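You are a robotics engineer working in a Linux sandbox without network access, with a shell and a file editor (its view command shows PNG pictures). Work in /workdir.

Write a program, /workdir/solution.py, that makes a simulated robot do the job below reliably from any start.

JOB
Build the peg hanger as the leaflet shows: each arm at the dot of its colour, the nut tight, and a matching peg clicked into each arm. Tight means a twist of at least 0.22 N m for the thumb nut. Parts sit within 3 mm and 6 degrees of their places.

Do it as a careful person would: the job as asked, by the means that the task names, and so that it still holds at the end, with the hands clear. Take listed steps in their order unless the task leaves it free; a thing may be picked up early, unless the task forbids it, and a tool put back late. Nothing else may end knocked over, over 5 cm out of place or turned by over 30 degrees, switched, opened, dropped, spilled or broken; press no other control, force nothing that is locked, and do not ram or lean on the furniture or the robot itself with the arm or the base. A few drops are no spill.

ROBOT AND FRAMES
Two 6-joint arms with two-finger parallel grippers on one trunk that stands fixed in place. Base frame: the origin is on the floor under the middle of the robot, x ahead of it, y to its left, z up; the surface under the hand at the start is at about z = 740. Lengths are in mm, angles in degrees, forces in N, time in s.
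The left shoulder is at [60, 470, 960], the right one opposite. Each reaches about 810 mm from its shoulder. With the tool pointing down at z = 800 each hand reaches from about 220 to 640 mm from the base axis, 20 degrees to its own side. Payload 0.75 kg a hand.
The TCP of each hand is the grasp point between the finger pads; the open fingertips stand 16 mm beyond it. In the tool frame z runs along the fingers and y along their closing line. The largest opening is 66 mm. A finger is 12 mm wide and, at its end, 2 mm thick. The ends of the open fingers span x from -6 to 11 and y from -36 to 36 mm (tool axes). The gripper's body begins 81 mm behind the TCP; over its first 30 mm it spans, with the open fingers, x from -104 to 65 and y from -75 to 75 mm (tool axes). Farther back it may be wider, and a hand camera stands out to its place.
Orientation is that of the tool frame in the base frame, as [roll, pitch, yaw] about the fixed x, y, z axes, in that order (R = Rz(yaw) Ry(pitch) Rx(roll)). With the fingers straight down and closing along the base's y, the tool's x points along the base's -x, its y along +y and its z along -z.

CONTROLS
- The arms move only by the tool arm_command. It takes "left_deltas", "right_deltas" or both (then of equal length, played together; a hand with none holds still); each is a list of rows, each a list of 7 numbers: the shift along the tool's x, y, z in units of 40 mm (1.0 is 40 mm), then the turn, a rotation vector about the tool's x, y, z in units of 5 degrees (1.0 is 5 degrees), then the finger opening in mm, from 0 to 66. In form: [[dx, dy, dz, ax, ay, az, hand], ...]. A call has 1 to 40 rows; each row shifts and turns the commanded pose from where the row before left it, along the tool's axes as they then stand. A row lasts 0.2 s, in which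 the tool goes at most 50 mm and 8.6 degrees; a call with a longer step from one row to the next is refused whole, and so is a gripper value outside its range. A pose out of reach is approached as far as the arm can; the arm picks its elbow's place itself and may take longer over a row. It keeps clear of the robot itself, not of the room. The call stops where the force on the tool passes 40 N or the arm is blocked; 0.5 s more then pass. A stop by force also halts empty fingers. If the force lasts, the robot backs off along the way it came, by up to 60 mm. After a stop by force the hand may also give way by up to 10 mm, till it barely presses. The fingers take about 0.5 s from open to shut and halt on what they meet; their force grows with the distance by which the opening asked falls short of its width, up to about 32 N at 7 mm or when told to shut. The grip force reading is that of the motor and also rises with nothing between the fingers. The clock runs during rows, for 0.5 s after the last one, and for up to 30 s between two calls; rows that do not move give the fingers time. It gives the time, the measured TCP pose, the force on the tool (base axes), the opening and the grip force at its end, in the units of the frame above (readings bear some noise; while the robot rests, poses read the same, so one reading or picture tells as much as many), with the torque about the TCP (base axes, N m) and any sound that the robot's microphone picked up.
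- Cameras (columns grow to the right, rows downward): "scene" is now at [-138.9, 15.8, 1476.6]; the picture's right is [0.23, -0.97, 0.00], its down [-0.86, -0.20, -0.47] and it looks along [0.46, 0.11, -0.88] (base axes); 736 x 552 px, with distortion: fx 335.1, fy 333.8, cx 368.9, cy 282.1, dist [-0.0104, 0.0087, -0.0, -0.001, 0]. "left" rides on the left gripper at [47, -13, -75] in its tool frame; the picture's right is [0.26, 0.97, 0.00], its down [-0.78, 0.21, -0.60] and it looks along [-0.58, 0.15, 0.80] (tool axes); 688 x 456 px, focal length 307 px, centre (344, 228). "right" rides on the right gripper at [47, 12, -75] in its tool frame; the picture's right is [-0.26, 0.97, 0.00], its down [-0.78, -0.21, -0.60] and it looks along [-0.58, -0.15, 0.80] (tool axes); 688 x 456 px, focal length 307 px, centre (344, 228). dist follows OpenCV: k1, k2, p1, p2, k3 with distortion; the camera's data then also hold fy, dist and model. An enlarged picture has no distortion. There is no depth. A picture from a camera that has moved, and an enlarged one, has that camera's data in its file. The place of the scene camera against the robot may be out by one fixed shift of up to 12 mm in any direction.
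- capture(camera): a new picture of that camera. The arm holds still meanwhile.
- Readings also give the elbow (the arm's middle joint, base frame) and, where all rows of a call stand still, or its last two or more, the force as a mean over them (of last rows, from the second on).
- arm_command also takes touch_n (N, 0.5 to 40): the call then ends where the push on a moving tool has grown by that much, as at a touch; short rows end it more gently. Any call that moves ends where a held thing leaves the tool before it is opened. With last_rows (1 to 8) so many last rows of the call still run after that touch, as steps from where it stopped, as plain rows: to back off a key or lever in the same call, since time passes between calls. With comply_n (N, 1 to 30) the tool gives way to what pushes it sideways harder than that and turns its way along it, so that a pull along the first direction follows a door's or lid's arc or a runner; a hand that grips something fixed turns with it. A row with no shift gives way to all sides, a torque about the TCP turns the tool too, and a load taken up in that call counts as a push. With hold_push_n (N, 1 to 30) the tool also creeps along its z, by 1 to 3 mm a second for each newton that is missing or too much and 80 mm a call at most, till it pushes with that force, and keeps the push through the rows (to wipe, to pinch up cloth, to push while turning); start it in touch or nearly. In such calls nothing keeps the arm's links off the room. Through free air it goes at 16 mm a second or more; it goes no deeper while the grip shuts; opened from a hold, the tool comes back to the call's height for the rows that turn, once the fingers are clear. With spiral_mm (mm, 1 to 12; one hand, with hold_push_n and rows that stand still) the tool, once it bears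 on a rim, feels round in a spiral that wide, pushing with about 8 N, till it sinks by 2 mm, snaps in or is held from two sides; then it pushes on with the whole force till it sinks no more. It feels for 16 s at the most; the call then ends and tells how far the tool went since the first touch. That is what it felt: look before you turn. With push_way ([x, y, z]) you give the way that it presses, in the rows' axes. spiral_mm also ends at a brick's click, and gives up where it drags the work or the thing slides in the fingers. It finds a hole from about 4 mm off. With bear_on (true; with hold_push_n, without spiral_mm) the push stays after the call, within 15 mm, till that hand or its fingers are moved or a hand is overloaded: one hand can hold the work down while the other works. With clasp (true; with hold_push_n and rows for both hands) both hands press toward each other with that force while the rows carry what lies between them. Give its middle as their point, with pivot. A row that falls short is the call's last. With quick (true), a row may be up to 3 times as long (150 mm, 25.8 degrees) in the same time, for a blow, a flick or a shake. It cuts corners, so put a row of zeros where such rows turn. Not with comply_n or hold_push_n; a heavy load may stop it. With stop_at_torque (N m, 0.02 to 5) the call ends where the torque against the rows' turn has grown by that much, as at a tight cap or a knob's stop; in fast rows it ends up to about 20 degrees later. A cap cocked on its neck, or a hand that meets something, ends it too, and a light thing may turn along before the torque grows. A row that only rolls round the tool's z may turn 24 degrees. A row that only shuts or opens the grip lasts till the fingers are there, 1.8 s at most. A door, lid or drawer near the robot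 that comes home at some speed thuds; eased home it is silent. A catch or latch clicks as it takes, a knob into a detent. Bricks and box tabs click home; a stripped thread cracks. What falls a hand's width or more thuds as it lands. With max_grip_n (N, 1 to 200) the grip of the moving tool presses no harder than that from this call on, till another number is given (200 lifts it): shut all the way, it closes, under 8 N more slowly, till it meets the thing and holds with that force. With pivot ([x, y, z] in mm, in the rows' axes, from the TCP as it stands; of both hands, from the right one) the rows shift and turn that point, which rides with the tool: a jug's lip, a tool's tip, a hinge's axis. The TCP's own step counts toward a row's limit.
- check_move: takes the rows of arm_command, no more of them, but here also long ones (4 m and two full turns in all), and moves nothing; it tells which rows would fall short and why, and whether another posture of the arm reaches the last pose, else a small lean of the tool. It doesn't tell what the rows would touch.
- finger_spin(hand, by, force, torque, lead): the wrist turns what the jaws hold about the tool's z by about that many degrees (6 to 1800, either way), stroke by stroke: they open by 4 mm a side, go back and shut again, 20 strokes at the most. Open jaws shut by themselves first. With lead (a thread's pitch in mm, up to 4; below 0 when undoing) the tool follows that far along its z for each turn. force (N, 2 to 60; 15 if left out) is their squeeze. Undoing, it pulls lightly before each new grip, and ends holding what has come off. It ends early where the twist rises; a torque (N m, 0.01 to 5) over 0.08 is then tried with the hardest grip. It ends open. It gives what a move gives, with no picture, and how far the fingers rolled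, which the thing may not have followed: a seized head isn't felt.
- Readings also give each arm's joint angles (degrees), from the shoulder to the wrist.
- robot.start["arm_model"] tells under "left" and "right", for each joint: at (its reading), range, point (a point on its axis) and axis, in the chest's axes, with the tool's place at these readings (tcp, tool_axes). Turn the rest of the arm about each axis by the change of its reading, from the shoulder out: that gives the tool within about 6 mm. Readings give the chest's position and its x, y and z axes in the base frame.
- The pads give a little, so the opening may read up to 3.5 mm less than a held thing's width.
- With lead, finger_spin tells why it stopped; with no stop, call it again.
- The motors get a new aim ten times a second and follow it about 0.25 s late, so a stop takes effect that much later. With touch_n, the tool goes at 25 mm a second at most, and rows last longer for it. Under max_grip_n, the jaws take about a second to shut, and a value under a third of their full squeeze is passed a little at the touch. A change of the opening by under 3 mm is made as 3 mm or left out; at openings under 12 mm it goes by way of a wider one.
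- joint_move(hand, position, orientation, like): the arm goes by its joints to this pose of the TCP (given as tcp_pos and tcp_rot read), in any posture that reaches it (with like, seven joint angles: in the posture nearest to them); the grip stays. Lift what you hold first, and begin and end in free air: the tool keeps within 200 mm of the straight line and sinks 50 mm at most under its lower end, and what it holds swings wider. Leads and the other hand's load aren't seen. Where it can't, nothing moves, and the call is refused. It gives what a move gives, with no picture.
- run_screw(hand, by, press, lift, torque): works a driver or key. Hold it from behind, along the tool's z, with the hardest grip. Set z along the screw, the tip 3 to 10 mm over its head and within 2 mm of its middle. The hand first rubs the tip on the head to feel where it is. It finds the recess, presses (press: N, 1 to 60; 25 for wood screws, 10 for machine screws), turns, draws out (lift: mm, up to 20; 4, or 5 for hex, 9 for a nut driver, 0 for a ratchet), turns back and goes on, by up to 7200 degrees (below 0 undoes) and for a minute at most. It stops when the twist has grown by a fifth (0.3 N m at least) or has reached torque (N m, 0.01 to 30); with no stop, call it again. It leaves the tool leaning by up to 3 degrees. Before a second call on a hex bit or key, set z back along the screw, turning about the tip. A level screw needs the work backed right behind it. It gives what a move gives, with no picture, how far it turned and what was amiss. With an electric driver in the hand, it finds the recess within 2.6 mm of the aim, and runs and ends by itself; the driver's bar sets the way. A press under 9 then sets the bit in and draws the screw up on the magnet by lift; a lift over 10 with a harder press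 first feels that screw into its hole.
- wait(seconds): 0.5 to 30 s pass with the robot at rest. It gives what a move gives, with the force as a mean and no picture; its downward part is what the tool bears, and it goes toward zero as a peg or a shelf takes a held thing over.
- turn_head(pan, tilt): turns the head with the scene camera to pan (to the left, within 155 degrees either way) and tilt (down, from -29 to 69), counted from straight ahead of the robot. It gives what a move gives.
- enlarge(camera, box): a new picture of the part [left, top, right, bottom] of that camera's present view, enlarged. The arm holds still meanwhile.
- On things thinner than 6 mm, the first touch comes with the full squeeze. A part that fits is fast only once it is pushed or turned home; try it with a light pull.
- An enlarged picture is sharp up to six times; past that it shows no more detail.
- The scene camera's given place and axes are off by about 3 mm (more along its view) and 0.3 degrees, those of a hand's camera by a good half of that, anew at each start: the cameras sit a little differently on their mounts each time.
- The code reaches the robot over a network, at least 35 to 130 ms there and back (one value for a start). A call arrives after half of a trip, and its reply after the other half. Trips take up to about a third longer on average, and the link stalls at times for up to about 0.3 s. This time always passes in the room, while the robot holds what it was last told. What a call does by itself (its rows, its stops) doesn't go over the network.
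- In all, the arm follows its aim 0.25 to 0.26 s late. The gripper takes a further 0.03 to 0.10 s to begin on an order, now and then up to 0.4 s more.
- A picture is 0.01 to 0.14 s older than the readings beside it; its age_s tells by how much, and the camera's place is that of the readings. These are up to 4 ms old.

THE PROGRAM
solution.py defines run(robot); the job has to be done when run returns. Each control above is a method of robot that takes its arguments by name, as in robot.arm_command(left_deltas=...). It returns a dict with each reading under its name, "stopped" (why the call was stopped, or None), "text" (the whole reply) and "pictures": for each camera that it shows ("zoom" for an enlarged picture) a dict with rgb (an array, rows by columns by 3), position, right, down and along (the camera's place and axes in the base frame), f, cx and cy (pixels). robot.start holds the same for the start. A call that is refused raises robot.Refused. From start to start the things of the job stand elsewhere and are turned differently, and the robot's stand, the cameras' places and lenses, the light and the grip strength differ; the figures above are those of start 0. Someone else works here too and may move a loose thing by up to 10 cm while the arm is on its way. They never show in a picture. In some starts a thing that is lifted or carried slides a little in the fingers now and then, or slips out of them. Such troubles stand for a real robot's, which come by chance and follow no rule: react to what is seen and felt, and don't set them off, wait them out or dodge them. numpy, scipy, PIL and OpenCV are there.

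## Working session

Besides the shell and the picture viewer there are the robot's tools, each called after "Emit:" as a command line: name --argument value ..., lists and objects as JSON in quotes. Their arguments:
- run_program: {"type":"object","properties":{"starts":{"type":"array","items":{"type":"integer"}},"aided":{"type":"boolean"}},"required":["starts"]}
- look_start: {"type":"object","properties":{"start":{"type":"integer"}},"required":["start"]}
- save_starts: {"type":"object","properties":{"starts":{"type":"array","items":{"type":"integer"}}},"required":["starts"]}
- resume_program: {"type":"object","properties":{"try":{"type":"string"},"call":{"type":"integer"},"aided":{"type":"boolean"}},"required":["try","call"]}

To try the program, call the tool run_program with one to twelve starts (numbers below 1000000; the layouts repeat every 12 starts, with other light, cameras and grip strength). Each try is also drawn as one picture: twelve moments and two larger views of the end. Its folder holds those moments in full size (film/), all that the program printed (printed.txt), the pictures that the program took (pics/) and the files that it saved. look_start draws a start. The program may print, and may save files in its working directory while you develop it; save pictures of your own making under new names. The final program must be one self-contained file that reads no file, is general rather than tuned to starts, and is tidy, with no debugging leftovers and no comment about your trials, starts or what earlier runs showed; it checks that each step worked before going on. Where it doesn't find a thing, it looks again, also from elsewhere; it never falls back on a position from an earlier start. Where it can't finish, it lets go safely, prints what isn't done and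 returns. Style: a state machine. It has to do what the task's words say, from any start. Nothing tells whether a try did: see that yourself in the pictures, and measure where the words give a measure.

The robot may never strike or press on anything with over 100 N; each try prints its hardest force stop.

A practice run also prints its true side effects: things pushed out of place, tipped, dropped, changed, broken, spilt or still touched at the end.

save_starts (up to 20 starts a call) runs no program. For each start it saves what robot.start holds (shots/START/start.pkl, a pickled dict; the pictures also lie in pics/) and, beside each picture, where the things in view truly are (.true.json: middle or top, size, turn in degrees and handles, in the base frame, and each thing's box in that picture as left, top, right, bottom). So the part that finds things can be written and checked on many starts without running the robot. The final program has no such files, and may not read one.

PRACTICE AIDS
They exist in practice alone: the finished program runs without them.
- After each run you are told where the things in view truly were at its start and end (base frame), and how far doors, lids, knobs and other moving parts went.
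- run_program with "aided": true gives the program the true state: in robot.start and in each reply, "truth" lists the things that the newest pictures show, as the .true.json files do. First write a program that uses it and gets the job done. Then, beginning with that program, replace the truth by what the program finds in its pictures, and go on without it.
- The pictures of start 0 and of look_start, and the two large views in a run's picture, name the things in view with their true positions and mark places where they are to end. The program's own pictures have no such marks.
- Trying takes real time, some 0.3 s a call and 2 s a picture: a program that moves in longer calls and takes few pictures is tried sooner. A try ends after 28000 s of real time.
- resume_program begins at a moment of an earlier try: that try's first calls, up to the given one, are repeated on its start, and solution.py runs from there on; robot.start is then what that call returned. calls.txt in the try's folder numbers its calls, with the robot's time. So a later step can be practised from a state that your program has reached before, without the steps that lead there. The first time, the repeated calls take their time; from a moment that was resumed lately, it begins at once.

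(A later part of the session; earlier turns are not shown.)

```bash
cd /workdir; cat src/40_hand.py src/45_eyes.py src/35_finding.py
```

```text
# ---------------------------------------------------------------- driving one arm

class Setback(Exception):
    """A step did not work out; the state machine looks again and goes on from what it sees."""


def between(a, b, share):
    """The pose part of the way from a to b, along a straight line."""
    turn = rot(share * unrot(b[:3, :3] @ a[:3, :3].T))
    return pose(turn @ a[:3, :3], a[:3, 3] + share * (b[:3, 3] - a[:3, 3]))


def row_count(a, b, shift=47.0, turn=8.3):
    step = twist(inverse(a) @ b)
    return max(1, int(np.ceil(max(norm(step[:3]) / shift, norm(step[3:]) / turn))))


def backed(tool, back, up=0.0):
    """A tool pose drawn back along the fingers and lifted."""
    return shifted(tool, up * UP - back * tool[:3, 2])


class Hand:
    """One arm. Poses and joint angles are true ones: the readings corrected by the calibration.

    The joints are soft and stick, so the motors' `aim` leads them by a modelled lag plus a learnt `bias`.
    A stop or a row that falls short moves the aim by an unknown amount; the hand is then `adrift`.
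    A held part is the `load`; `hold` is its pose in the tool frame.
    """

    STIFFNESS = np.array([200.0, 250.0, 330.0, 65.0, 60.0, 10.0])
    REVERSAL_COST = np.array([0.2, 9.0, 4.0, 0.2, 0.3, 0.1])
    LIFTS = ((0, 0), (60, 0), (0, 60), (60, 60), (120, 120))
    ARCHES = ((0, 0), (4, 0), (9, 0.5), (15, 0.8), (22, 1), (32, 1))
    FOREARM = Shape([box((-32, 32), (-32, 32), (-20, Links.FOREARM + 20))])

    def __init__(self, robot, side):
        self.robot, self.side, self.gripper = robot, side, Gripper(side)
        self.model, self.links = Links(side), Links(side)
        self.offsets, self.bias, self.way = np.zeros((3, 6))
        self.opening, self.load, self.hold, self.sounds = WIDEST, None, None, ""
        self.read(robot.start)
        self.aim, self.adrift = self.model.forward(self.reading), True
        self.parking = self.model.solve(pose(tool_axes(55 * self.links.sign, 54), (400, -400 * self.links.sign, 1020)))

    def read(self, reply):
        """Take the joint readings, refined by the finer reading of the tool's pose."""
        angles = np.delete(reply[self.side + "_joint angles"], 2)
        axes = Rotation.from_euler("xyz", reply[self.side + "_tcp_rot"], degrees=True).as_matrix()
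        frame, slopes = self.model.forward(angles), self.model.jacobian(angles)
        miss = np.r_[reply[self.side + "_tcp_pos"] - frame[:3, 3], unrot(axes @ frame[:3, :3].T)]
        weighted = slopes.T / np.repeat([0.1, 0.06], 3) ** 2
        self.reading = angles + np.linalg.solve(weighted @ slopes + np.eye(6) / 0.05 ** 2, weighted @ miss)
        self.width = reply[self.side + "_grip_width"]
        self.force = np.array(reply[self.side + "_ft_force"])
        self.moment = np.array(reply[self.side + "_moment"])
        self.reply = reply
        self.sounds += str(reply.get("heard", ""))
        if self.load:
            self.load.frame = self.frame @ self.hold

    @property
    def angles(self):
        return self.reading + self.offsets

    @property
    def frame(self):
        return self.links.forward(self.angles)

    @property
    def bodies(self):
        forearm = self.FOREARM, self.links.chain(self.angles)[1]
        return self.gripper.bodies(self.frame, self.width + 1) + [forearm]

    @property
    def cloud(self):
        """Points on the gripper and its load, in the tool frame."""
        cloud = self.gripper.cloud(max(self.opening, self.width))
        return np.vstack([cloud, apply(self.hold, self.load.points)]) if self.load else cloud

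    @property
    def tip(self):
        """The leading point of the load, in the tool frame."""
        return apply(self.hold, self.load.tip)

    @property
    def gripping(self):
        return self.load is not None and self.opening == 0 and self.width > 4

    def correction(self, reading):
        """The motion that takes a pose as read to the true one."""
        return self.links.forward(reading + self.offsets) @ inverse(self.model.forward(reading))

    def solve(self, frame):
        angles = self.links.solve(frame)
        if self.links.room(angles) < -8:
            raise Setback(f"the {self.side} hand cannot reach that far")
        return angles

    def send(self, aims, openings=None, **options):
        """Play motor aims, one row each or more where a step is too long. Returns why it stopped, or None."""
        rows = []
        for aim, opening in zip(aims, openings or [self.opening] * len(aims)):
            start, count = self.aim, 1 if options.get("quick") else row_count(self.aim, aim)
            for index in range(count):
                target = between(start, aim, (index + 1) / count)
                step = twist(inverse(self.aim) @ target).round(7)
                rows.append([*(step[:3] / 40).tolist(), *(step[3:] / 5).tolist(), float(opening)])
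                self.aim, self.opening = target, opening
        stopped = None
        while rows and not stopped:
            self.read(self.robot.arm_command(**{self.side + "_deltas": rows[:40]}, **options))
            rows, stopped = rows[40:], self.reply["stopped"]
            self.adrift |= bool(stopped) or "out of reach" in self.reply["text"]
        if stopped:
            self.aim = self.model.forward(self.reading + 0.6 * self.links.lag(self.angles, 0))
        return stopped

    def move(self, aims, openings=None, **options):
        stopped = self.send(aims, openings, **options)
        if stopped:
            raise Setback(f"the {self.side} hand was {stopped}")

    def aim_for(self, angles, way):
        """The motor aim that brings the joints, moving that way, to these angles."""
        lead = angles - self.offsets + self.links.lag(angles, way) + self.bias
        lead[2] = max(lead[2], Links.STRAIGHT + 8)
        return self.model.forward(lead)

    def learn(self, moved):
        """Update the bias from where the joints have come to rest in free air."""
        gap = self.model.solve(self.aim) - self.reading
        low, high = gap - self.links.lag(self.angles, 1), gap - self.links.lag(self.angles, -1)
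        at_edge = (np.abs(self.way) == 1) & (moved * self.way > 0.03)
        self.bias = np.nan_to_num(np.where(at_edge, np.where(self.way > 0, low, high), np.clip(self.bias, low, high)))

    def aims_along(self, path):
        self.bias, aims = np.zeros(6), []
        for previous, angles in zip([self.angles] + path, path):
            self.way = np.clip((angles - previous) / 0.12, -1, 1)
            aims.append(self.aim_for(angles, self.way))
        return aims

    def follow(self, path, rest=0):
        """Move through free air along a path of joint angles."""
        aims = self.aims_along(path)
        self.move(aims + aims[-1:] * rest)
        self.learn(self.way)
        if self.adrift or np.abs(self.bias).max() > 2.5:
            self.anchor(path[-1])

    def line(self, start, goal, step=20.0):
        """Joint angles along the straight line between two poses."""
        count = row_count(start, goal, step, step / 4)
        return [self.solve(between(start, goal, (index + 1) / count)) for index in range(count)]

    def spaced(self, path):
        """A dense path of joint angles, thinned out to one point a row."""
        frames = self.links.forward(path)
        shifts = np.linalg.norm(np.diff(frames[:, :3, 3], axis=0), axis=1)
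        turned = np.degrees(np.linalg.norm(np.diff(frames[:, :3, :3], axis=0), axis=(1, 2)) / np.sqrt(2))
        rows = np.r_[0, np.cumsum(np.max([shifts / 44, turned / 7.8, np.abs(np.diff(path, axis=0)).max(1) / 12], 0))]
        marks = np.linspace(0, rows[-1], int(rows[-1]) + 2)[1:]
        return list(np.column_stack([np.interp(marks, rows, joint) for joint in path.T]))

    def ascent(self, angles, height):
        """Postures from this one straight up, as far as they are within reach."""
        frame = self.links.forward(angles)
        path = self.links.solve(np.array([raised(frame, lift) for lift in range(0, height + 1, 10)]))
        return np.vstack([angles, path[1:][np.minimum.accumulate(self.links.room(path[1:])) > -2]])

    def route(self, room, start, goal):
        """A path between two postures that arches over the obstacles, with whatever the hand holds."""
        cloud, shares = self.cloud, np.linspace(0, 1, 49)[:, None]
        best, best_clearance = None, -np.inf
        for (rise, fall), (arch, delay) in itertools.product(self.LIFTS, self.ARCHES):
            up, down = self.ascent(start, rise), self.ascent(goal, fall)[::-1]
            path = up[-1] + (shares - delay * sin(360 * shares) / (2 * np.pi)) * (down[0] - up[-1])
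            path[:, 1] -= arch * sin(180 * shares[:, 0])
            frames = self.links.forward(path)
            points, places = apply_all(frames, cloud), frames[:, :3, 3]
            close = np.linalg.norm(places[:, None] - places[[0, -1]], axis=2).min(1) < 25
            clearance = np.where(close, room.clearance(points, 0) + 1, room.clearance(points, 2))[1:-1].min()
            if clearance > best_clearance:
                best, best_clearance = np.vstack([up[:-1], path, down[1:]]), clearance
            if clearance > 0:
                break
        if best_clearance < -10:
            raise Setback(f"the {self.side} hand has no clear way")
        return self.spaced(best)

    def travel(self, room, goal, leave=(), arrive=None, rest=1):
        """Go through the tool poses `leave`, over to the posture `goal`, and straight on to the pose `arrive`."""
        path = [self.angles]
        for frame in leave:
            path += self.line(self.links.forward(path[-1]), frame)
        if self.adrift and leave:
            self.follow(path[1:])
            path = [self.angles]
        path += self.route(room, path[-1], goal)
        if arrive is not None:
            path += self.line(self.links.forward(goal), arrive, 15)
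        self.follow(path[1:], rest)

    def reachable(self, frames):
        return [frame for frame in frames if self.links.room(self.links.solve(frame)) > -6]

    def anchor(self, angles):
        """Go to joint angles in free air by an absolute move, which also tells where the motors' aim is."""
        self.bias, self.way = np.zeros((2, 6))
        aim = self.aim_for(angles, self.way)
        self.read(self.robot.joint_move(
            hand=self.side, position=aim[:3, 3].tolist(), like=np.insert(angles, 2, 0).tolist(),
            orientation=Rotation.from_matrix(aim[:3, :3]).as_euler("xyz", degrees=True).tolist()))
        self.aim, self.adrift = aim, False

    def slopes_at(self, point):
        """The Jacobian of a point of the tool."""
        slopes = self.links.jacobian(self.angles)
        slopes[:3] += np.radians(np.cross(slopes[3:].T, self.frame[:3, :3] @ point).T)
        return slopes

    def miss(self, goal, point):
        return np.r_[apply(goal, point) - apply(self.frame, point), unrot(goal[:3, :3] @ self.frame[:3, :3].T)]

    def nudge(self, goal, point, touching=False):
        """One small step that brings a point of the tool to its place in a goal pose.

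        The big joints stick most, so they turn back only where the others cannot make up for them.
        """
        slack = np.array([0.25, 0.25, 0.8, 0.7, 0.7, 0.7])
        slopes, miss = self.slopes_at(point) / slack[:, None], self.miss(goal, point) / slack
        options = []
        for frozen in ([], [1], [2], [1, 2]):
            free = slopes * ~np.isin(np.arange(6), frozen)
            step = np.linalg.solve(free.T @ free + 0.05 * np.eye(6), free.T @ miss)
            options.append((norm(slopes @ step - miss) ** 2 + self.REVERSAL_COST @ (step * self.way < -0.02), step))
        step = min(options, key=lambda option: option[0])[1]
        self.way = np.where(np.abs(step) > 0.02, np.sign(step), self.way)
        before = self.angles
        self.move([self.aim_for(before + step, self.way)])
        if not touching:
            self.learn(self.angles - before)

    def steer(self, goal, point, level, height, tries=4):
        """Nudge until a point is within a level distance and a height of its place. Returns whether it is."""
        for remaining in range(tries, -1, -1):
            miss = self.miss(goal, point)
            if norm(miss[:2]) < level and abs(miss[2]) < height and norm(miss[3:]) < 2:
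                return True
            if remaining:
                self.nudge(goal, point)
        return False

    def press(self, goal, point, force):
        """Push down with a point of the tool, keeping the tool straight over or under a goal pose."""
        def posture():
            return self.solve(raised(goal, -self.miss(goal, point)[2]))

        give = np.degrees(-force * np.degrees(0.001) * self.slopes_at(point)[2] / self.STIFFNESS)
        self.way = np.array([0, min(force, 1), 0, 0, 0, 0])
        aim = self.aim_for(posture() + give, self.way)
        self.move([between(self.aim, aim, 0.5), aim])
        self.bias = np.clip(self.bias + 0.5 * (posture() - self.angles), -1.5, 1.5)

    def feel(self, force):
        """Press the load on a rim and feel round for the hole."""
        self.send([self.aim] * 2, hold_push_n=force, spiral_mm=4, push_way=(-UP @ self.aim[:3, :3]).tolist())
        self.adrift = True

    def stroke(self, path, wide, tight):
        """Swing back along a path with open fingers, then grip and swing forward again, all in one go."""
        aims = self.aims_along(path[-2::-1] + path[1:])
        back, forth = aims[:len(path) - 1], aims[len(path) - 1:]
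        pause = [raised(self.aim, 0.1), self.aim], [back[-1], raised(back[-1], 0.1), back[-1]]
        self.move(pause[0] + back + pause[1] + forth, [wide] * (len(back) + 3) + [tight] * (len(forth) + 2), quick=True)

    def set_fingers(self, opening, **options):
        self.move([self.aim], [opening], **options)


# ---------------------------------------------------------------- cameras and their calibration

class Eyes:
    """Takes pictures with calibrated camera poses. All cameras are calibrated together on views of the hub."""

    CAMERAS = ("scene", "left", "right")

    def __init__(self, robot, hands):
        self.robot, self.hands = robot, hands
        self.mounts = {camera: np.eye(4) for camera in self.CAMERAS}
        self.lenses = {camera: View(robot.start["pictures"][camera]) for camera in self.CAMERAS}
        self.seats = {side: inverse(hand.frame) @ self.lenses[side].frame for side, hand in hands.items()}
        self.sightings, self.known = [], np.zeros((7, 6))

    def place(self, camera, given, reading):
        correction = self.hands[camera].correction(reading) if camera in self.hands else np.eye(4)
        return correction @ given @ self.mounts[camera]

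    def view(self, camera, picture):
        view = View(picture)
        view.camera, view.given = camera, view.frame
        view.reading = self.hands[camera].reading if camera in self.hands else None
        view.frame = self.place(camera, view.given, view.reading)
        return view

    def seat(self, side):
        """A hand camera's pose in its tool frame."""
        return self.seats[side] @ self.mounts[side]

    def capture(self, camera):
        self.lenses[camera] = self.view(camera, self.robot.capture(camera=camera)["pictures"][camera])
        return self.lenses[camera]

    def outlook(self, camera, tool=None):
        """The whole view that a camera has now, or would have at a tool pose, without taking a picture."""
        lens = copy.copy(self.lenses[camera])
        if camera in self.hands:
            lens.frame = (self.hands[camera].frame if tool is None else tool) @ self.seat(camera)
        else:
            lens.frame = self.place(camera, lens.given, None)
        return lens

    def zoom(self, camera, points, margin):
        """An enlarged picture that shows the points and a margin in millimetres round them."""
        lens = self.outlook(camera)
        size = np.array([lens.width, lens.height], float)
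        pixels = np.clip(lens.pixels(points), 0, size)
        low, high = pixels.min(0), pixels.max(0)
        half = size * np.clip(((high - low + 2 * margin * lens.scale(points.mean(0))) / size).max(), 1 / 6, 1) / 2
        middle = np.clip((low + high) / 2, half, size - half)
        reply = self.robot.enlarge(camera=camera, box=np.r_[middle - half, middle + half].round(1).tolist())
        return self.view(camera, reply["pictures"]["zoom"])

    def calibrate(self, view, fit, hub):
        """Add a sighting of the hub and solve for all offsets again. Returns the hub's pose."""
        weight = np.linalg.cholesky(np.linalg.inv(fit.covariance + np.diag(np.repeat([0.2, 0.03], 3) ** 2))).T
        self.sightings.append((view.camera, view.given, view.reading, inverse(view.frame) @ fit.frame, weight))
        level = upright(heading(hub), (hub[0, 3], hub[1, 3], HUB_TOP))
        joints, mount = [0.6, 0.6, 0.6, 2, 2, 2], [1.2, 1.2, 2.5, 0.17, 0.17, 0.17]
        spread = np.array([joints, joints, [2.5] * 6, [7, 7, 7, 0.3, 0.3, 0.3], mount, mount, [99, 99, 0.2, 0.1, 0.1, 99]])

        def misses(values):
            self.known = values.reshape(7, 6).copy()
            for hand, offsets, shift in zip(self.hands.values(), self.known, self.known[2].reshape(2, 3)):
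                hand.offsets, hand.links.shoulder = offsets, hand.model.shoulder + shift
            self.mounts = dict(zip(self.CAMERAS, map(untwist, self.known[3:6])))
            return np.concatenate([values / spread.ravel()] + [
                weight @ twist(inverse(self.place(camera, given, reading) @ seen) @ level @ untwist(self.known[6]))
                for camera, given, reading, seen, weight in self.sightings])

        values = np.r_[self.known[:6].ravel(), twist(inverse(level) @ hub)]
        miss = misses(values)
        slopes = np.column_stack([(misses(values + step) - miss) * 100 for step in np.eye(len(values)) * 0.01])
        for _ in range(3):
            values = values - np.linalg.lstsq(slopes, misses(values), rcond=None)[0]
        misses(values)
        return level @ untwist(self.known[6])


# ---------------------------------------------------------------- finding things in the scene camera's pictures

def plan_view(view, height, xs, ys, step):
    """The picture as seen from straight above at some height, and the point of each of its cells."""
    x, y = np.meshgrid(np.arange(*xs, step), np.arange(*ys, step), indexing="ij")
    points = np.stack([x, y, np.full_like(x, height)], -1)
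    return cv2.cvtColor(sample(view.rgb, view.pixels(points)), cv2.COLOR_RGB2HSV), points


def find_stand(view):
    """The middle of the wooden ring that holds the hub."""
    hsv, points = plan_view(view, HUB_TOP + STAND_RIM, (200, 900), (-500, 500), 4.0)
    wood = (np.abs(hsv[..., 0] - 36) < 18) & (hsv[..., 1] > 0.22)
    radius = np.hypot(*np.mgrid[-38:39, -38:39]) * 4
    pattern = 1.0 * (np.abs(radius - 91) < 31) - (np.abs(radius - 142) < 8) - 2 * (radius < 38)
    score = cv2.filter2D(wood.astype(np.float32), -1, pattern)
    return points[np.unravel_index(score.argmax(), score.shape)]


def find_hub(view):
    """The hub's pose from its ring of dots, and the colour of each slot; None if the dots do not show."""
    colours, dots = [], []
    for colour in COLOURS:
        _, _, stats, centres = cv2.connectedComponentsWithStats((view.map(colour) > 0.5).astype(np.uint8))
        for stat, dot in zip(stats[1:], view.on_plane(centres[1:], HUB_TOP)):
            if 35 < stat[cv2.CC_STAT_AREA] / view.scale(dot) ** 2 / -unit(dot - view.eye)[2] < 100:
                colours.append(colour)
                dots.append(dot)
    if len(dots) < 6:
        return None

    def gaps(frame):
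        return np.linalg.norm(apply(frame, circle(DOT_CIRCLE, 0, count=8))[:, None] - dots, axis=2)

    frames = [upright((bearing(a - b) + 22.5) % 45 - 22.5, (a + b) / 2) for a, b in itertools.combinations(dots, 2)]
    frame = min(frames, key=lambda frame: np.minimum(gaps(frame).min(1), 4).sum())
    seen = [colours[row.argmin()] if row.min() < 4 else None for row in gaps(frame)]
    seen = [colour or seen[k - 4] for k, colour in enumerate(seen)]
    return (frame, seen) if all(seen.count(colour) == 2 for colour in COLOURS) else None


def find_leaflet(view, hub, blockers):
    """The leaflet as a wall that leans back from the near edge of the bright sheet behind the stand."""
    hsv, points = plan_view(view, TABLE, (hub[0, 3] + 60, hub[0, 3] + 400), (-520, 520), 4.0)
    hidden = covered(view, points.reshape(-1, 3), blockers).reshape(points.shape[:2])
    sheet = (hsv[..., 2] > 1.2 * np.percentile(hsv[..., 2], 35)) & (hsv[..., 1] < 0.2) & ~hidden
    sheet = cv2.morphologyEx(sheet.astype(np.uint8), cv2.MORPH_OPEN, np.ones((2, 4))) > 0
    columns = np.flatnonzero(sheet.any(0))
    if len(columns) < 20:
        return None
    edge = points[sheet[:, columns].argmax(0), columns]

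    def foot_at(yaw):
        depths = edge @ rot_z(yaw)[:, 0]
        depth = np.percentile(depths, 8)
        return (np.abs(depths - depth) < 4).sum(), yaw, depth

    _, yaw, depth = max(map(foot_at, range(-30, 31)))
    across = np.percentile(edge @ rot_z(yaw)[:, 1], [1, 99])
    steps = [box((18 * k, 220), across, (0, 40 * k + 40)) for k in range(8)]
    return Shape(steps), upright(yaw, rot_z(yaw) @ (depth - 3, 0, TABLE))


def blobs(view, colour, known):
    """The pixels of each patch of a colour that lies outside a mask of known things, nearest first."""
    mask = ((view.map(colour) > 0.5) & (known == 0)).astype(np.uint8)
    mask = cv2.morphologyEx(mask, cv2.MORPH_OPEN, np.ones((2, 2)))
    count, labels, stats, centres = cv2.connectedComponentsWithStats(cv2.dilate(mask, np.ones((7, 5))))
    for label in range(1, count):
        if stats[label, cv2.CC_STAT_AREA] > 60:
            pixels = np.argwhere((labels == label) & (mask > 0))[:, ::-1].astype(float)
            if 110 < len(pixels) / view.scale(view.on_plane(centres[label], TABLE)) ** 2 < 5000:
                yield pixels


def guesses(view, part, pixels, ground):
    """The poses in which a part could make a patch, the usual ones first."""
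    floor = ground(view.on_plane(pixels.mean(0), HUB_TOP + STAND_FLOOR))
    spots = view.on_plane(pixels, floor + 8)
    middle = spots.mean(0)
    yaw = bearing(np.linalg.svd(spots[:, :2] - middle[:2], full_matrices=False)[2][0])
    if isinstance(part, Peg):
        yield [raised(upright(turn, view.on_plane(pixels.mean(0), RACK_TOP + 30)), -30) for turn in (0, 90)]
        yield [part.laid(rest, yaw + turn, middle, floor) for rest in part.rests[1:] for turn in (0, 180)]
    elif isinstance(part, Arm):
        for rests in (part.rests[:1], part.rests[1:]):
            yield [part.laid(rest, yaw + turn, middle, floor) for rest in rests for turn in (0, 180)]
    else:
        yield [part.laid(part.rests[0], turn, middle, floor) for turn in (0, 15, 30)[:3 if isinstance(part, Nut) else 1]]


def level_with(view, part, frame, like):
    """The part moved along the line of sight to the height that it has in another pose."""
    middle = apply(frame, part.shape.middle)
    return shifted(frame, view.on_plane(view.pixels(middle), apply(like, part.shape.middle)[2]) - middle)


def explain(view, candidates, pixels, ground, blockers):
    """The one of the candidate parts that makes a patch, with its pose set, or None."""
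    best, best_score = None, 0.5
    rounds = [guesses(view, part, pixels, ground) for part in candidates]
    for frames in itertools.zip_longest(*rounds, fillvalue=[]):
        for part, guess in [(part, guess) for part, some in zip(candidates, frames) for guess in some]:
            start = level_with(view, part, slide_search(view, part.shape, guess, 28, blockers)[0], guess)
            slack = 0.3 if part.corners_low(guess) < RACK_TOP else 4
            fit = fit_shape([(view, blockers)], part.shape, start, part.loosely(start, (9, 9, 5, slack, slack, 12)),
                            (4, 2, 1.5))
            mask = cv2.dilate(paint(view, [(part.shape, fit.frame)]), np.ones((3, 3)))
            score = fit.share * sample(mask, pixels[None]).mean() * min(1, fit.count / 30)
            if score > best_score:
                best, best_score = type(part)(part.colour, level_with(view, part, fit.frame, guess)), score
        best_score += 0.15 * (best is not None)
        if best_score > 0.9:
            break
    return best


def find_parts(view, ground, blockers, known):
    """The parts in a picture that are not among the known ones."""
    mask = cv2.dilate(paint(view, known), np.ones((5, 5)))
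    patches = [(colour, pixels) for colour in COLOURS + ("teal", "dark") for pixels in blobs(view, colour, mask)]
    found = []
    for colour, pixels in sorted(patches, key=lambda patch: -patch[1][:, 1].max()):
        spot = view.on_plane(pixels.mean(0), TABLE)
        if 200 < spot[0] < 920 and abs(spot[1]) < 640 and view.inside(pixels).all():
            kinds = {"teal": [Nut], "dark": [Disc]}.get(colour, [Arm, Peg])
            part = explain(view, [kind(colour) for kind in kinds], pixels, ground, blockers + [p.item for p in found])
            found += [part] if part else []
    return found
```

```bash
cd /workdir; cat dev/ed.py; cat dev/mk.sh; cat dev/trace.py; cat dev/y5.py; cat dev/sum.sh; cat dev/lg.sh
```

```text
import glob
def sub(*args):
    """sub([path,] old, new): replace the one occurrence, searching all of src unless a path is given"""
    a,b=args[-2:]
    files=[args[0]] if len(args)==3 and '/' in args[0] else glob.glob('/workdir/src/[0-9]*.py')
    hits=[f for f in files for _ in range(open(f).read().count(a))]
    if len(hits)!=1: print('!! FAILED',len(hits),a[:110]); return
    s=open(hits[0]).read(); open(hits[0],'w').write(s.replace(a,b))
#!/bin/sh
# usage: mk.sh [extra files in dev/]  -> development solution.py with the recorder
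cd /workdir; (cat src/[0-9]*.py; for f in "$@"; do cat dev/$f; done; cat dev/rec.py) > solution.py; python3 -m py_compile solution.py

# ---- development tracing and snapshots
import io as _io, base64 as _b64, zlib as _zlib, pickle as _pickle, os as _os
VERBOSE = 1
def _wrap(cls, name, after):
    old = getattr(cls, name)
    def new(self, *a, **k):
        before = self.angles.copy() if cls is Hand else None
        out = old(self, *a, **k); after(self, out, before, *a, **k); return out
    new.__name__ = name; setattr(cls, name, new)
def _nudged(H, out, before, goal, point, touching=False):
    if VERBOSE: note('   nudge' + '!' * touching, -H.miss(goal, point), 'dq', H.angles - before, 'way', H.way.round().astype(int), 'bias', H.bias, 'Fz', H.force[2], H.reply.get('heard') or '')
_wrap(Hand, 'nudge', _nudged)
_wrap(Hand, 'follow', lambda H, out, b, path, rest=0: VERBOSE and note('   follow', len(path), -H.miss(H.links.forward(path[-1]), PINCH), 'bias', H.bias))
_wrap(Hand, 'press', lambda H, out, b, goal, point, force: note('   press', force, -H.miss(goal, point), 'dQ', H.angles - b, 'B', H.bias, H.force, H.width, H.reply.get('heard') or '', 'SHORT' * ('out of reach' in H.reply['text'])))
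_wrap(Hand, 'move', lambda H, out, b, aims, *a, **k: len(aims) == 1 and H.width > 30 and H.opening == 0 and H.load is None and note('   turn', H.width, H.moment[2], H.reply.get('heard') or ''))
_wrap(Hand, 'feel', lambda H, out, b, force: note('   feel', H.miss(H.links.forward(b), H.tip) * -1, str(H.reply['stopped'])[30:90], _sound(H)))
def _sound(H): return H.reply.get('heard') or ''
_wrap(Hand, 'set_fingers', lambda H, out, b, opening, **k: note('   fingers', opening, H.width, H.miss(H.links.forward(b), PINCH) * -1, H.reply.get('heard') or '', H.moment[2]))
_fit_shape = fit_shape
QUIET = [0]
_realign = World.realign
def realign(self):
    QUIET[0] = 1; before = [s.frame for s in self.seats if s.kind is Peg]; _realign(self); QUIET[0] = 0
    note('   realigned', np.array([norm((s.frame - b)[:2, 3]) for s, b in zip([s for s in self.seats if s.kind is Peg], before)]))
World.realign = realign
def fit_shape(sights, shape, start, spread, reaches=(3.0, 1.5, 0.8, 0.5)):
    f = _fit_shape(sights, shape, start, spread, reaches)
    if len(reaches) > 3 and not QUIET[0]:
        note('   fit', '+'.join(v.camera[0] for v, _ in sights), shape.colour or 'hub', len(shape.corners), f.share, f.count, twist(inverse(start) @ f.frame), *(['sd', np.sqrt(np.diag(f.covariance))] if f.count and VERBOSE > 1 else []))
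        for v, bl in sights:
            pts = [px for _, px, *_r in visible_outlines(v, shape, f.frame, bl)]
            LOG.append(dict(kind='fit', call=v.call, at=len(REC.calls) - 1, cam=v.frame, colour=shape.colour, n=len(shape.corners), prior=start, frame=f.frame, share=f.share, pixels=np.vstack(pts + [np.zeros((0, 2))]).astype(np.float32)))
    return f
_view = Eyes.view
def _viewed(self, camera, picture):
    v = _view(self, camera, picture); v.call = len(REC.calls) - 1; return v
Eyes.view = _viewed
def _located(W, out, b, hand, seat):
    F = inverse(seat.frame) @ hand.load.frame
    note('   located tip', apply(F, hand.load.tip) - hand.load.tip, 'turn', unrot(F[:3, :3]))
_wrap(World, 'locate', _located)
_wrap(World, 'inspect', lambda W, out, b, seat: note('   inspected', out, seat.name, 'gap', seat.gap(seat.part), 'off', seat.offset(seat.part), 'turn', unrot((inverse(seat.frame) @ seat.part.frame)[:3, :3])))
def _desc(h):
    T = h.tool; q = h.hand.links.solve(T)
    return '%s(%d,%d az%d t%d%s b%d)' % (h.hand.side[0].upper(), h.grip.point[0], h.grip.point[2], bearing(T[:3, 2]), angle_between(T[:3, 2], -UP), '^' if T[2, 0] > 0.01 else '', q[2] - 11.2) + (str(h.skew).replace(' ', '') if any(h.skew) else '')
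_KINDS = (Arm, Peg, Disc, Nut)
class _P(_pickle.Pickler):
    def persistent_id(s, o):
        if o is REC: return ('robot',)
        if isinstance(o, type) and globals().get(o.__name__) is o and o.__module__ == __name__: return ('cls', o.__name__)
        if isinstance(o, Gripper): return ('gripper', 'right' if o.palm.solids[0].corners[:, 1].mean() > 0 else 'left')
        if isinstance(o, Grip):
            for k in _KINDS:
                for i, g in enumerate(k.grips):
                    if g is o: return ('grip', k.__name__, i)
        if isinstance(o, Shape):
            for (k, c), sh in Part.shapes.items():
                if sh is o: return ('shape', k.__name__, c)
        if isinstance(o, np.ndarray) and o.size > 100000: return ('none',)
class _U(_pickle.Unpickler):
    def persistent_load(s, p):
        g = globals()
        if p[0] == 'robot': return REC
        if p[0] == 'cls': return g[p[1]]
        if p[0] == 'gripper': return Gripper(p[1])
        if p[0] == 'grip': return g[p[1]].grips[p[2]]
        if p[0] == 'shape': return g[p[1]](p[2]).shape
def snapshot(job):
    b = _io.BytesIO(); _P(b).dump(job); return _zlib.compress(b.getvalue())
def restore(data):
    return _U(_io.BytesIO(_zlib.decompress(data))).load()
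STOP = lambda job, name: False
def _state(name):
    old = getattr(Job, name)
    def new(self):
        if type(REC).__name__ == 'Recorder':
            LOG.append(dict(kind='state', name=name, call=len(REC.calls) - 1, data=snapshot(self)))
        note('==', name, *([self.part.name, round(heading(self.seat.frame))] + [_desc(h) for h in self.holds] if name == 'take' else []))
        if STOP(self, name): return None
        return old(self)
    new.__name__ = name; setattr(Job, name, new)
for _n in 'find_fixtures calibrate survey choose take set_down hand_over insert lower click screw let_go check recover tighten search review finish'.split():
    if hasattr(Job, _n): _state(_n)
from common import *
g=Gripper('left'); so=Arm.solids
for G in Arm.grips:
    x=G.point[0]; own=0 if x<5 else 2 if x>90 else 1
    T=G.frame; az=bearing(T[:3,2]); t=angle_between(T[:3,2],-UP)
    if G.point[2]==7: continue
    d=min(so[k].distance(apply(T,g.cloud(w))).min() for k in range(3) if k!=own for w in (G.width,(G.width+G.opening)/2,G.opening))
    if d<4: print('x%d az%d t%d: %.1f'%(x,az,t,d),end=' | ')
#!/bin/sh
# usage: sum.sh RUN -> one line per part and every setback
for d in /workdir/runs/$1*; do echo "## $d"; grep -E "== (take|screw|tighten|search|finish)|inspected|Setback|feel|Not done|built|Traceback|Error|No .* is in sight|Could not|real time" $d/printed.txt | sed -E 's/ +/ /g; s/\[ /[/g; s/ turn .*//; s/inspected True [a-z]+ [a-z]+/ ->/; s/feel .*/feel/' | awk '{ if ($0 ~ / -> |feel/) { sub(/^\[[^]]*\]/,""); printf "%s", $0 } else printf "\n%s", $0 } END {print ""}' | sed -E 's/== take //; s/ az/ /g' | cut -c1-190; done
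#!/bin/sh
# usage: lg.sh RUN first last [extra grep -v pattern]
awk -v a=$2 -v b=$3 '{ if (match($0,/^\[[0-9]+/)) n=substr($0,2,RLENGTH-1)+0; if (n>=a && n<=b) print }' /workdir/runs/$1*/printed.txt | grep -v -E "${4:-zzzz}" | sed -E 's/ +/ /g; s/ dq .*Fz/ Fz/; s/ bias .*//; s/\[ /[/g' | cut -c1-170
```

```bash
cd /workdir; cat dev/dry.py; cat src/30_links.py
```

```text
"""kinematic dry run: python3 dry.py LAYOUTS(comma) SEEDS(a-b) [move]"""
import time
from common import *
from v17 import layout, desc
class Fake:
    class Refused(Exception): pass
    def __init__(s,start): s.start=start; s.n=0; s.rows=0; s.hits=[]; s.far=0
    def reply(s,heard=''):
        r=dict(stopped=None,text='',heard=heard)
        for side,H in s.job.hands.items():
            q=s.q[side]; F=H.model.forward(q)
            r[side+'_joint angles']=np.insert(q,2,0); r[side+'_tcp_pos']=F[:3,3]; r[side+'_tcp_rot']=Rotation.from_matrix(F[:3,:3]).as_euler('xyz',degrees=True)
            r[side+'_grip_width']=s.w[side]; r[side+'_ft_force']=[0,0,0]; r[side+'_moment']=[0,0,0.6*(s.state=='tighten')]
        s.n+=1; return r
    def settle(s,side):
        H=s.job.hands[side]; a=H.model.solve(s.aim[side]); q=s.q[side]
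        if np.isnan(a).any(): s.far+=1; return
        for _ in range(2): q=np.clip(s.q[side],a-H.links.lag(q,1),a-H.links.lag(q,-1))
        s.q[side]=q
        if s.state in('click','insert','lower') and H.load:
            gap=s.job.seat.gap(type('P',(),dict(frame=H.links.forward(q)@H.hold,tip=H.load.tip)))-s.job.rest
            if gap<0 and s.job.seat.offset(H.load)<8: s.q[side]=H.links.solve(s.job.at_height(s.job.rest))
        if s.state=='let_go' and H.load: s.q[side]=H.angles
    def check(s,side):
        H=s.job.hands[side]; F=H.links.forward(s.q[side]); w=s.job.world
        pts=apply(F,H.gripper.cloud(s.w[side])); n=len(pts)
        if H.load and s.state not in('insert','lower','click','let_go'): pts=np.vstack([pts,apply(F@H.hold,H.load.points)])
        if pts[:,2].min()>900 and s.state!='hand_over' : near=[]
        else: near=[t for t in [w.PLATFORM,w.hub,w.stand,w.leaflet,w.rack]+w.parts if t and t is not s.job.part and t is not H.load and not(s.state in('screw','tighten') and t is w.nut.part)]
        for t in near:
            c=t.corners; m=((pts>c.min(0))&(pts<c.max(0))).all(1)
            if m.any():
                if t is w.rack and H.load: m[n:]=False
                d=t.shape.distance(apply(inverse(t.frame),pts[m])).min() if m.any() else 1
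                if d<-0.5: s.hits.append((s.state,s.job.part and s.job.part.name,side,getattr(t,'name',None) or [k for k in('PLATFORM','hub','stand','leaflet','rack') if getattr(w,k) is t][0],round(float(d),1)))
        O=s.job.hands['left' if side=='right' else 'right']
        if norm(O.frame[:3,3]-F[:3,3])<420 and s.state!='hand_over':
            for sh,f in O.bodies:
                d=sh.distance(apply(inverse(f),pts[::3])).min()
                if d<15: s.hits.append((s.state,s.job.part and s.job.part.name,side,'other hand',round(float(d),1)))
    def arm_command(s,**kw):
        side='left' if 'left_deltas' in kw else 'right'
        for r in kw[side+'_deltas']:
            s.aim[side]=s.aim[side]@untwist(np.r_[np.array(r[:3])*40,np.array(r[3:6])*5]); s.settle(side); s.rows+=1
            H=s.job.hands[side]
            s.w[side]=r[6] if r[6]>0 else (s.w[side] if H.load else 36 if s.state=='tighten' else s.job.holds[0 if s.state=='take' else 2].grip.width-1)
            if s.state not in('click','lower'): s.check(side)
        return s.reply('snap' if s.state=='click' else '')
    def joint_move(s,hand,position,orientation,like):
        s.aim[hand]=pose(Rotation.from_euler('xyz',orientation,degrees=True).as_matrix(),position); s.settle(hand); return s.reply()
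def dry(k,seed,move):
    rng=np.random.default_rng(seed)
    hands,hub,cols,fix,found=layout(k+12); R=Fake(hands['left'].robot.start)
    job=R.job=Job(R); R.q={x:h.parking.copy() for x,h in job.hands.items()}; R.w={x:66 for x in R.q}; R.aim={}; R.state='start'
    for h in job.hands.values(): h.anchor(h.parking)
    off=rng.normal(0,3,3)*[1,1,0]*(seed>0)
    w=job.world=World(job.eyes,job.hands,shifted(hub.frame,off),cols,fix[3]); w.loose=found
    for p in found: p.frame=shifted(p.frame,off+rng.normal(0,1,3)*[1,1,0]*(seed>0))
    w.line_up([p for p in found if isinstance(p,Peg)])
    w.survey=w.look_closely=w.locate=w.realign=w.discover=lambda *a: None; job.eyes.capture=lambda *a:None
    def inspect(seat): seat.part.frame=raised(upright(heading(seat.part.frame) if seat.kind is not Arm else heading(seat.frame),seat.frame[:3,3]),9.4*(seat.kind is Nut and R.state=='check')); return True
    w.inspect=inspect
    if move:
        for p in found:
            if not isinstance(p,Peg) and rng.random()<move:
                for _ in range(50):
                    F=shifted(p.frame,rot_z(rng.uniform(0,360))@[rng.uniform(40,100),0,0]); pts=apply(F,p.points)
                    if w.room(p).height(pts,2).max()<TABLE+15 and pts[:,0].min()>230: p.frame=F; break
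    state=job.choose; out=[]; costs=[]
    if move: w.seats=w.seats[:10]; job.tight=True
    while state:
        R.state=state.__name__
        if R.state=='take' and any(job.holds[0].skew): out.append('skew '+job.part.name+' '+desc(job.holds[0]))
        if R.state=='search': out.append('SEARCH '+job.seat.name+' '+str([(p.middle[:2].round().tolist(),round(heading(p.frame))) for p in w.loose if job.seat.takes(p)]))
        try: state=state()
        except Setback as e:
            out.append('SETBACK %s %s: %s'%(R.state,job.part.name,e)); job.setbacks+=1; job.failed+=[h.key for h in job.holds[:2]]
            state=job.recover if job.setbacks<4 else job.finish
    hits={}
    for h in R.hits: hits[h[:4]]=min(hits.get(h[:4],99),h[4])
    print('layout',k,'seed',seed,'done',sum(s.done for s in w.seats),'calls',R.n,'rows',R.rows,'far',R.far)
    for o in out: print('    ',o)
    for h,d in hits.items(): print('     HIT',h,d)
    return job
if __name__=='__main__':
    import io,contextlib
    a,b=map(int,sys.argv[2].split('-'))
    for k in map(int,sys.argv[1].split(',')):
        for seed in range(a,b+1):
            t=time.time(); buf=io.StringIO()
            with contextlib.redirect_stdout(buf): dry(k,seed,float(sys.argv[3]) if len(sys.argv)>3 else 0)
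            print('\n'.join(x for x in buf.getvalue().split('\n') if x.startswith(('layout','    '))),flush=True)


# ---------------------------------------------------------------- the robot's geometry

def turns(axis, angles):
    """Rotations about the y (1) or z (2) axis, one for each angle."""
    a, b = (2, 0) if axis == 1 else (0, 1)
    matrices = np.zeros(np.shape(angles) + (3, 3))
    matrices[..., axis, axis] = 1
    matrices[..., a, a] = matrices[..., b, b] = cos(angles)
    matrices[..., b, a], matrices[..., a, b] = sin(angles), -sin(angles)
    return matrices


class Links:
    """The kinematics of one arm. Joints: waist, shoulder, elbow, forearm roll, wrist bend, wrist roll."""

    UPPER_ARM = np.array([59.5, 0, 300])
    FOREARM, HAND = 300.0, 199.7
    STRAIGHT = bearing(UPPER_ARM[[2, 0]])
    LOWEST = np.array([-150, -60, STRAIGHT + 18, -160, 12, -160])
    HIGHEST = np.array([150, 70, 150, 160, 116, 160])

    def __init__(self, side):
        self.sign = -1 if side == "left" else 1
        self.shoulder = np.array([60.0, -470.0 * self.sign, 960.0])

    def chain(self, angles):
        """The frames of the upper arm, the forearm, the wrist and the tool."""
        angles = np.asarray(angles, float)
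        frames = np.zeros(angles.shape[:-1] + (4, 4, 4))
        frames[..., 3, 3] = 1
        upper = turns(2, self.sign * angles[..., 0]) @ turns(1, angles[..., 1])
        fore = upper @ turns(1, angles[..., 2])
        wrist = fore @ turns(2, self.sign * angles[..., 3]) @ turns(1, angles[..., 4])
        tool = wrist @ turns(2, self.sign * angles[..., 5])
        place = self.shoulder
        for link, (axes, step) in enumerate([(upper, 0), (fore, upper @ self.UPPER_ARM),
                                             (wrist, fore[..., 2] * self.FOREARM), (tool, tool[..., 2] * self.HAND)]):
            place = place + step
            frames[..., link, :3, :3], frames[..., link, :3, 3] = axes, place
        return frames

    def forward(self, angles):
        return self.chain(angles)[..., 3, :, :]

    def jacobian(self, angles):
        """The TCP's shift (mm) and turn (degrees) for one degree of each joint."""
        upper, fore, wrist, tool = self.chain(angles)
        axes = np.array([self.sign * UP, upper[:3, 1], upper[:3, 1], self.sign * fore[:3, 2], wrist[:3, 1],
                         self.sign * tool[:3, 2]])
        pivots = np.array([upper, upper, fore, wrist, wrist, wrist])[:, :3, 3]
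        return np.vstack([np.radians(np.cross(axes, tool[:3, 3] - pivots)).T, axes.T])

    def solve(self, frames):
        """The joint angles for tool poses, with the elbow up and a positive wrist bend; nan out of reach."""
        frames = np.asarray(frames)
        x, y, z = np.moveaxis(frames[..., :3, 3] - self.HAND * frames[..., :3, 2] - self.shoulder, -1, 0)
        upper = norm(self.UPPER_ARM)
        closing = (x * x + y * y + z * z - upper ** 2 - self.FOREARM ** 2) / (2 * upper * self.FOREARM)
        bend = np.degrees(np.arccos(np.where(np.abs(closing) < 1, closing, np.nan)))
        waist = bearing((x, y))
        shoulder = (bearing((z, np.hypot(x, y))) - self.STRAIGHT
                    - bearing((upper + self.FOREARM * cos(bend), self.FOREARM * sin(bend))))
        fore = turns(2, waist) @ turns(1, shoulder + bend + self.STRAIGHT)
        hand = np.moveaxis(np.swapaxes(fore, -1, -2) @ frames[..., :3, :3], (-2, -1), (0, 1))
        return np.stack([self.sign * waist, shoulder, bend + self.STRAIGHT, self.sign * bearing(hand[:, 2]),
                         np.degrees(np.arccos(np.clip(hand[2, 2], -1, 1))),
                         self.sign * bearing((-hand[2, 0], hand[2, 1]))], -1)

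    def room(self, angles):
        """The degrees left to the nearest joint limit; negative beyond one or out of reach."""
        return np.nan_to_num(np.minimum(angles - self.LOWEST, self.HIGHEST - angles).min(-1), nan=-90)

    def lag(self, angles, direction):
        """How far the motors' aim has to lead the joints, against gravity and friction, to move them that way."""
        upper, fore, wrist, _ = self.chain(angles)[:, :2, 3]
        load = (norm(fore - upper) * np.sign(angles[1] + self.STRAIGHT) + norm(wrist - upper)) / 1000
        middle = np.array([0, 0.07 - 2.4 * load, -0.1, 0, -0.2, 0])
        width = np.array([0.15, 0.48 + 0.9 * load, 0.45, 0.15, 0.22, 0.15])
        return middle + width * direction
```

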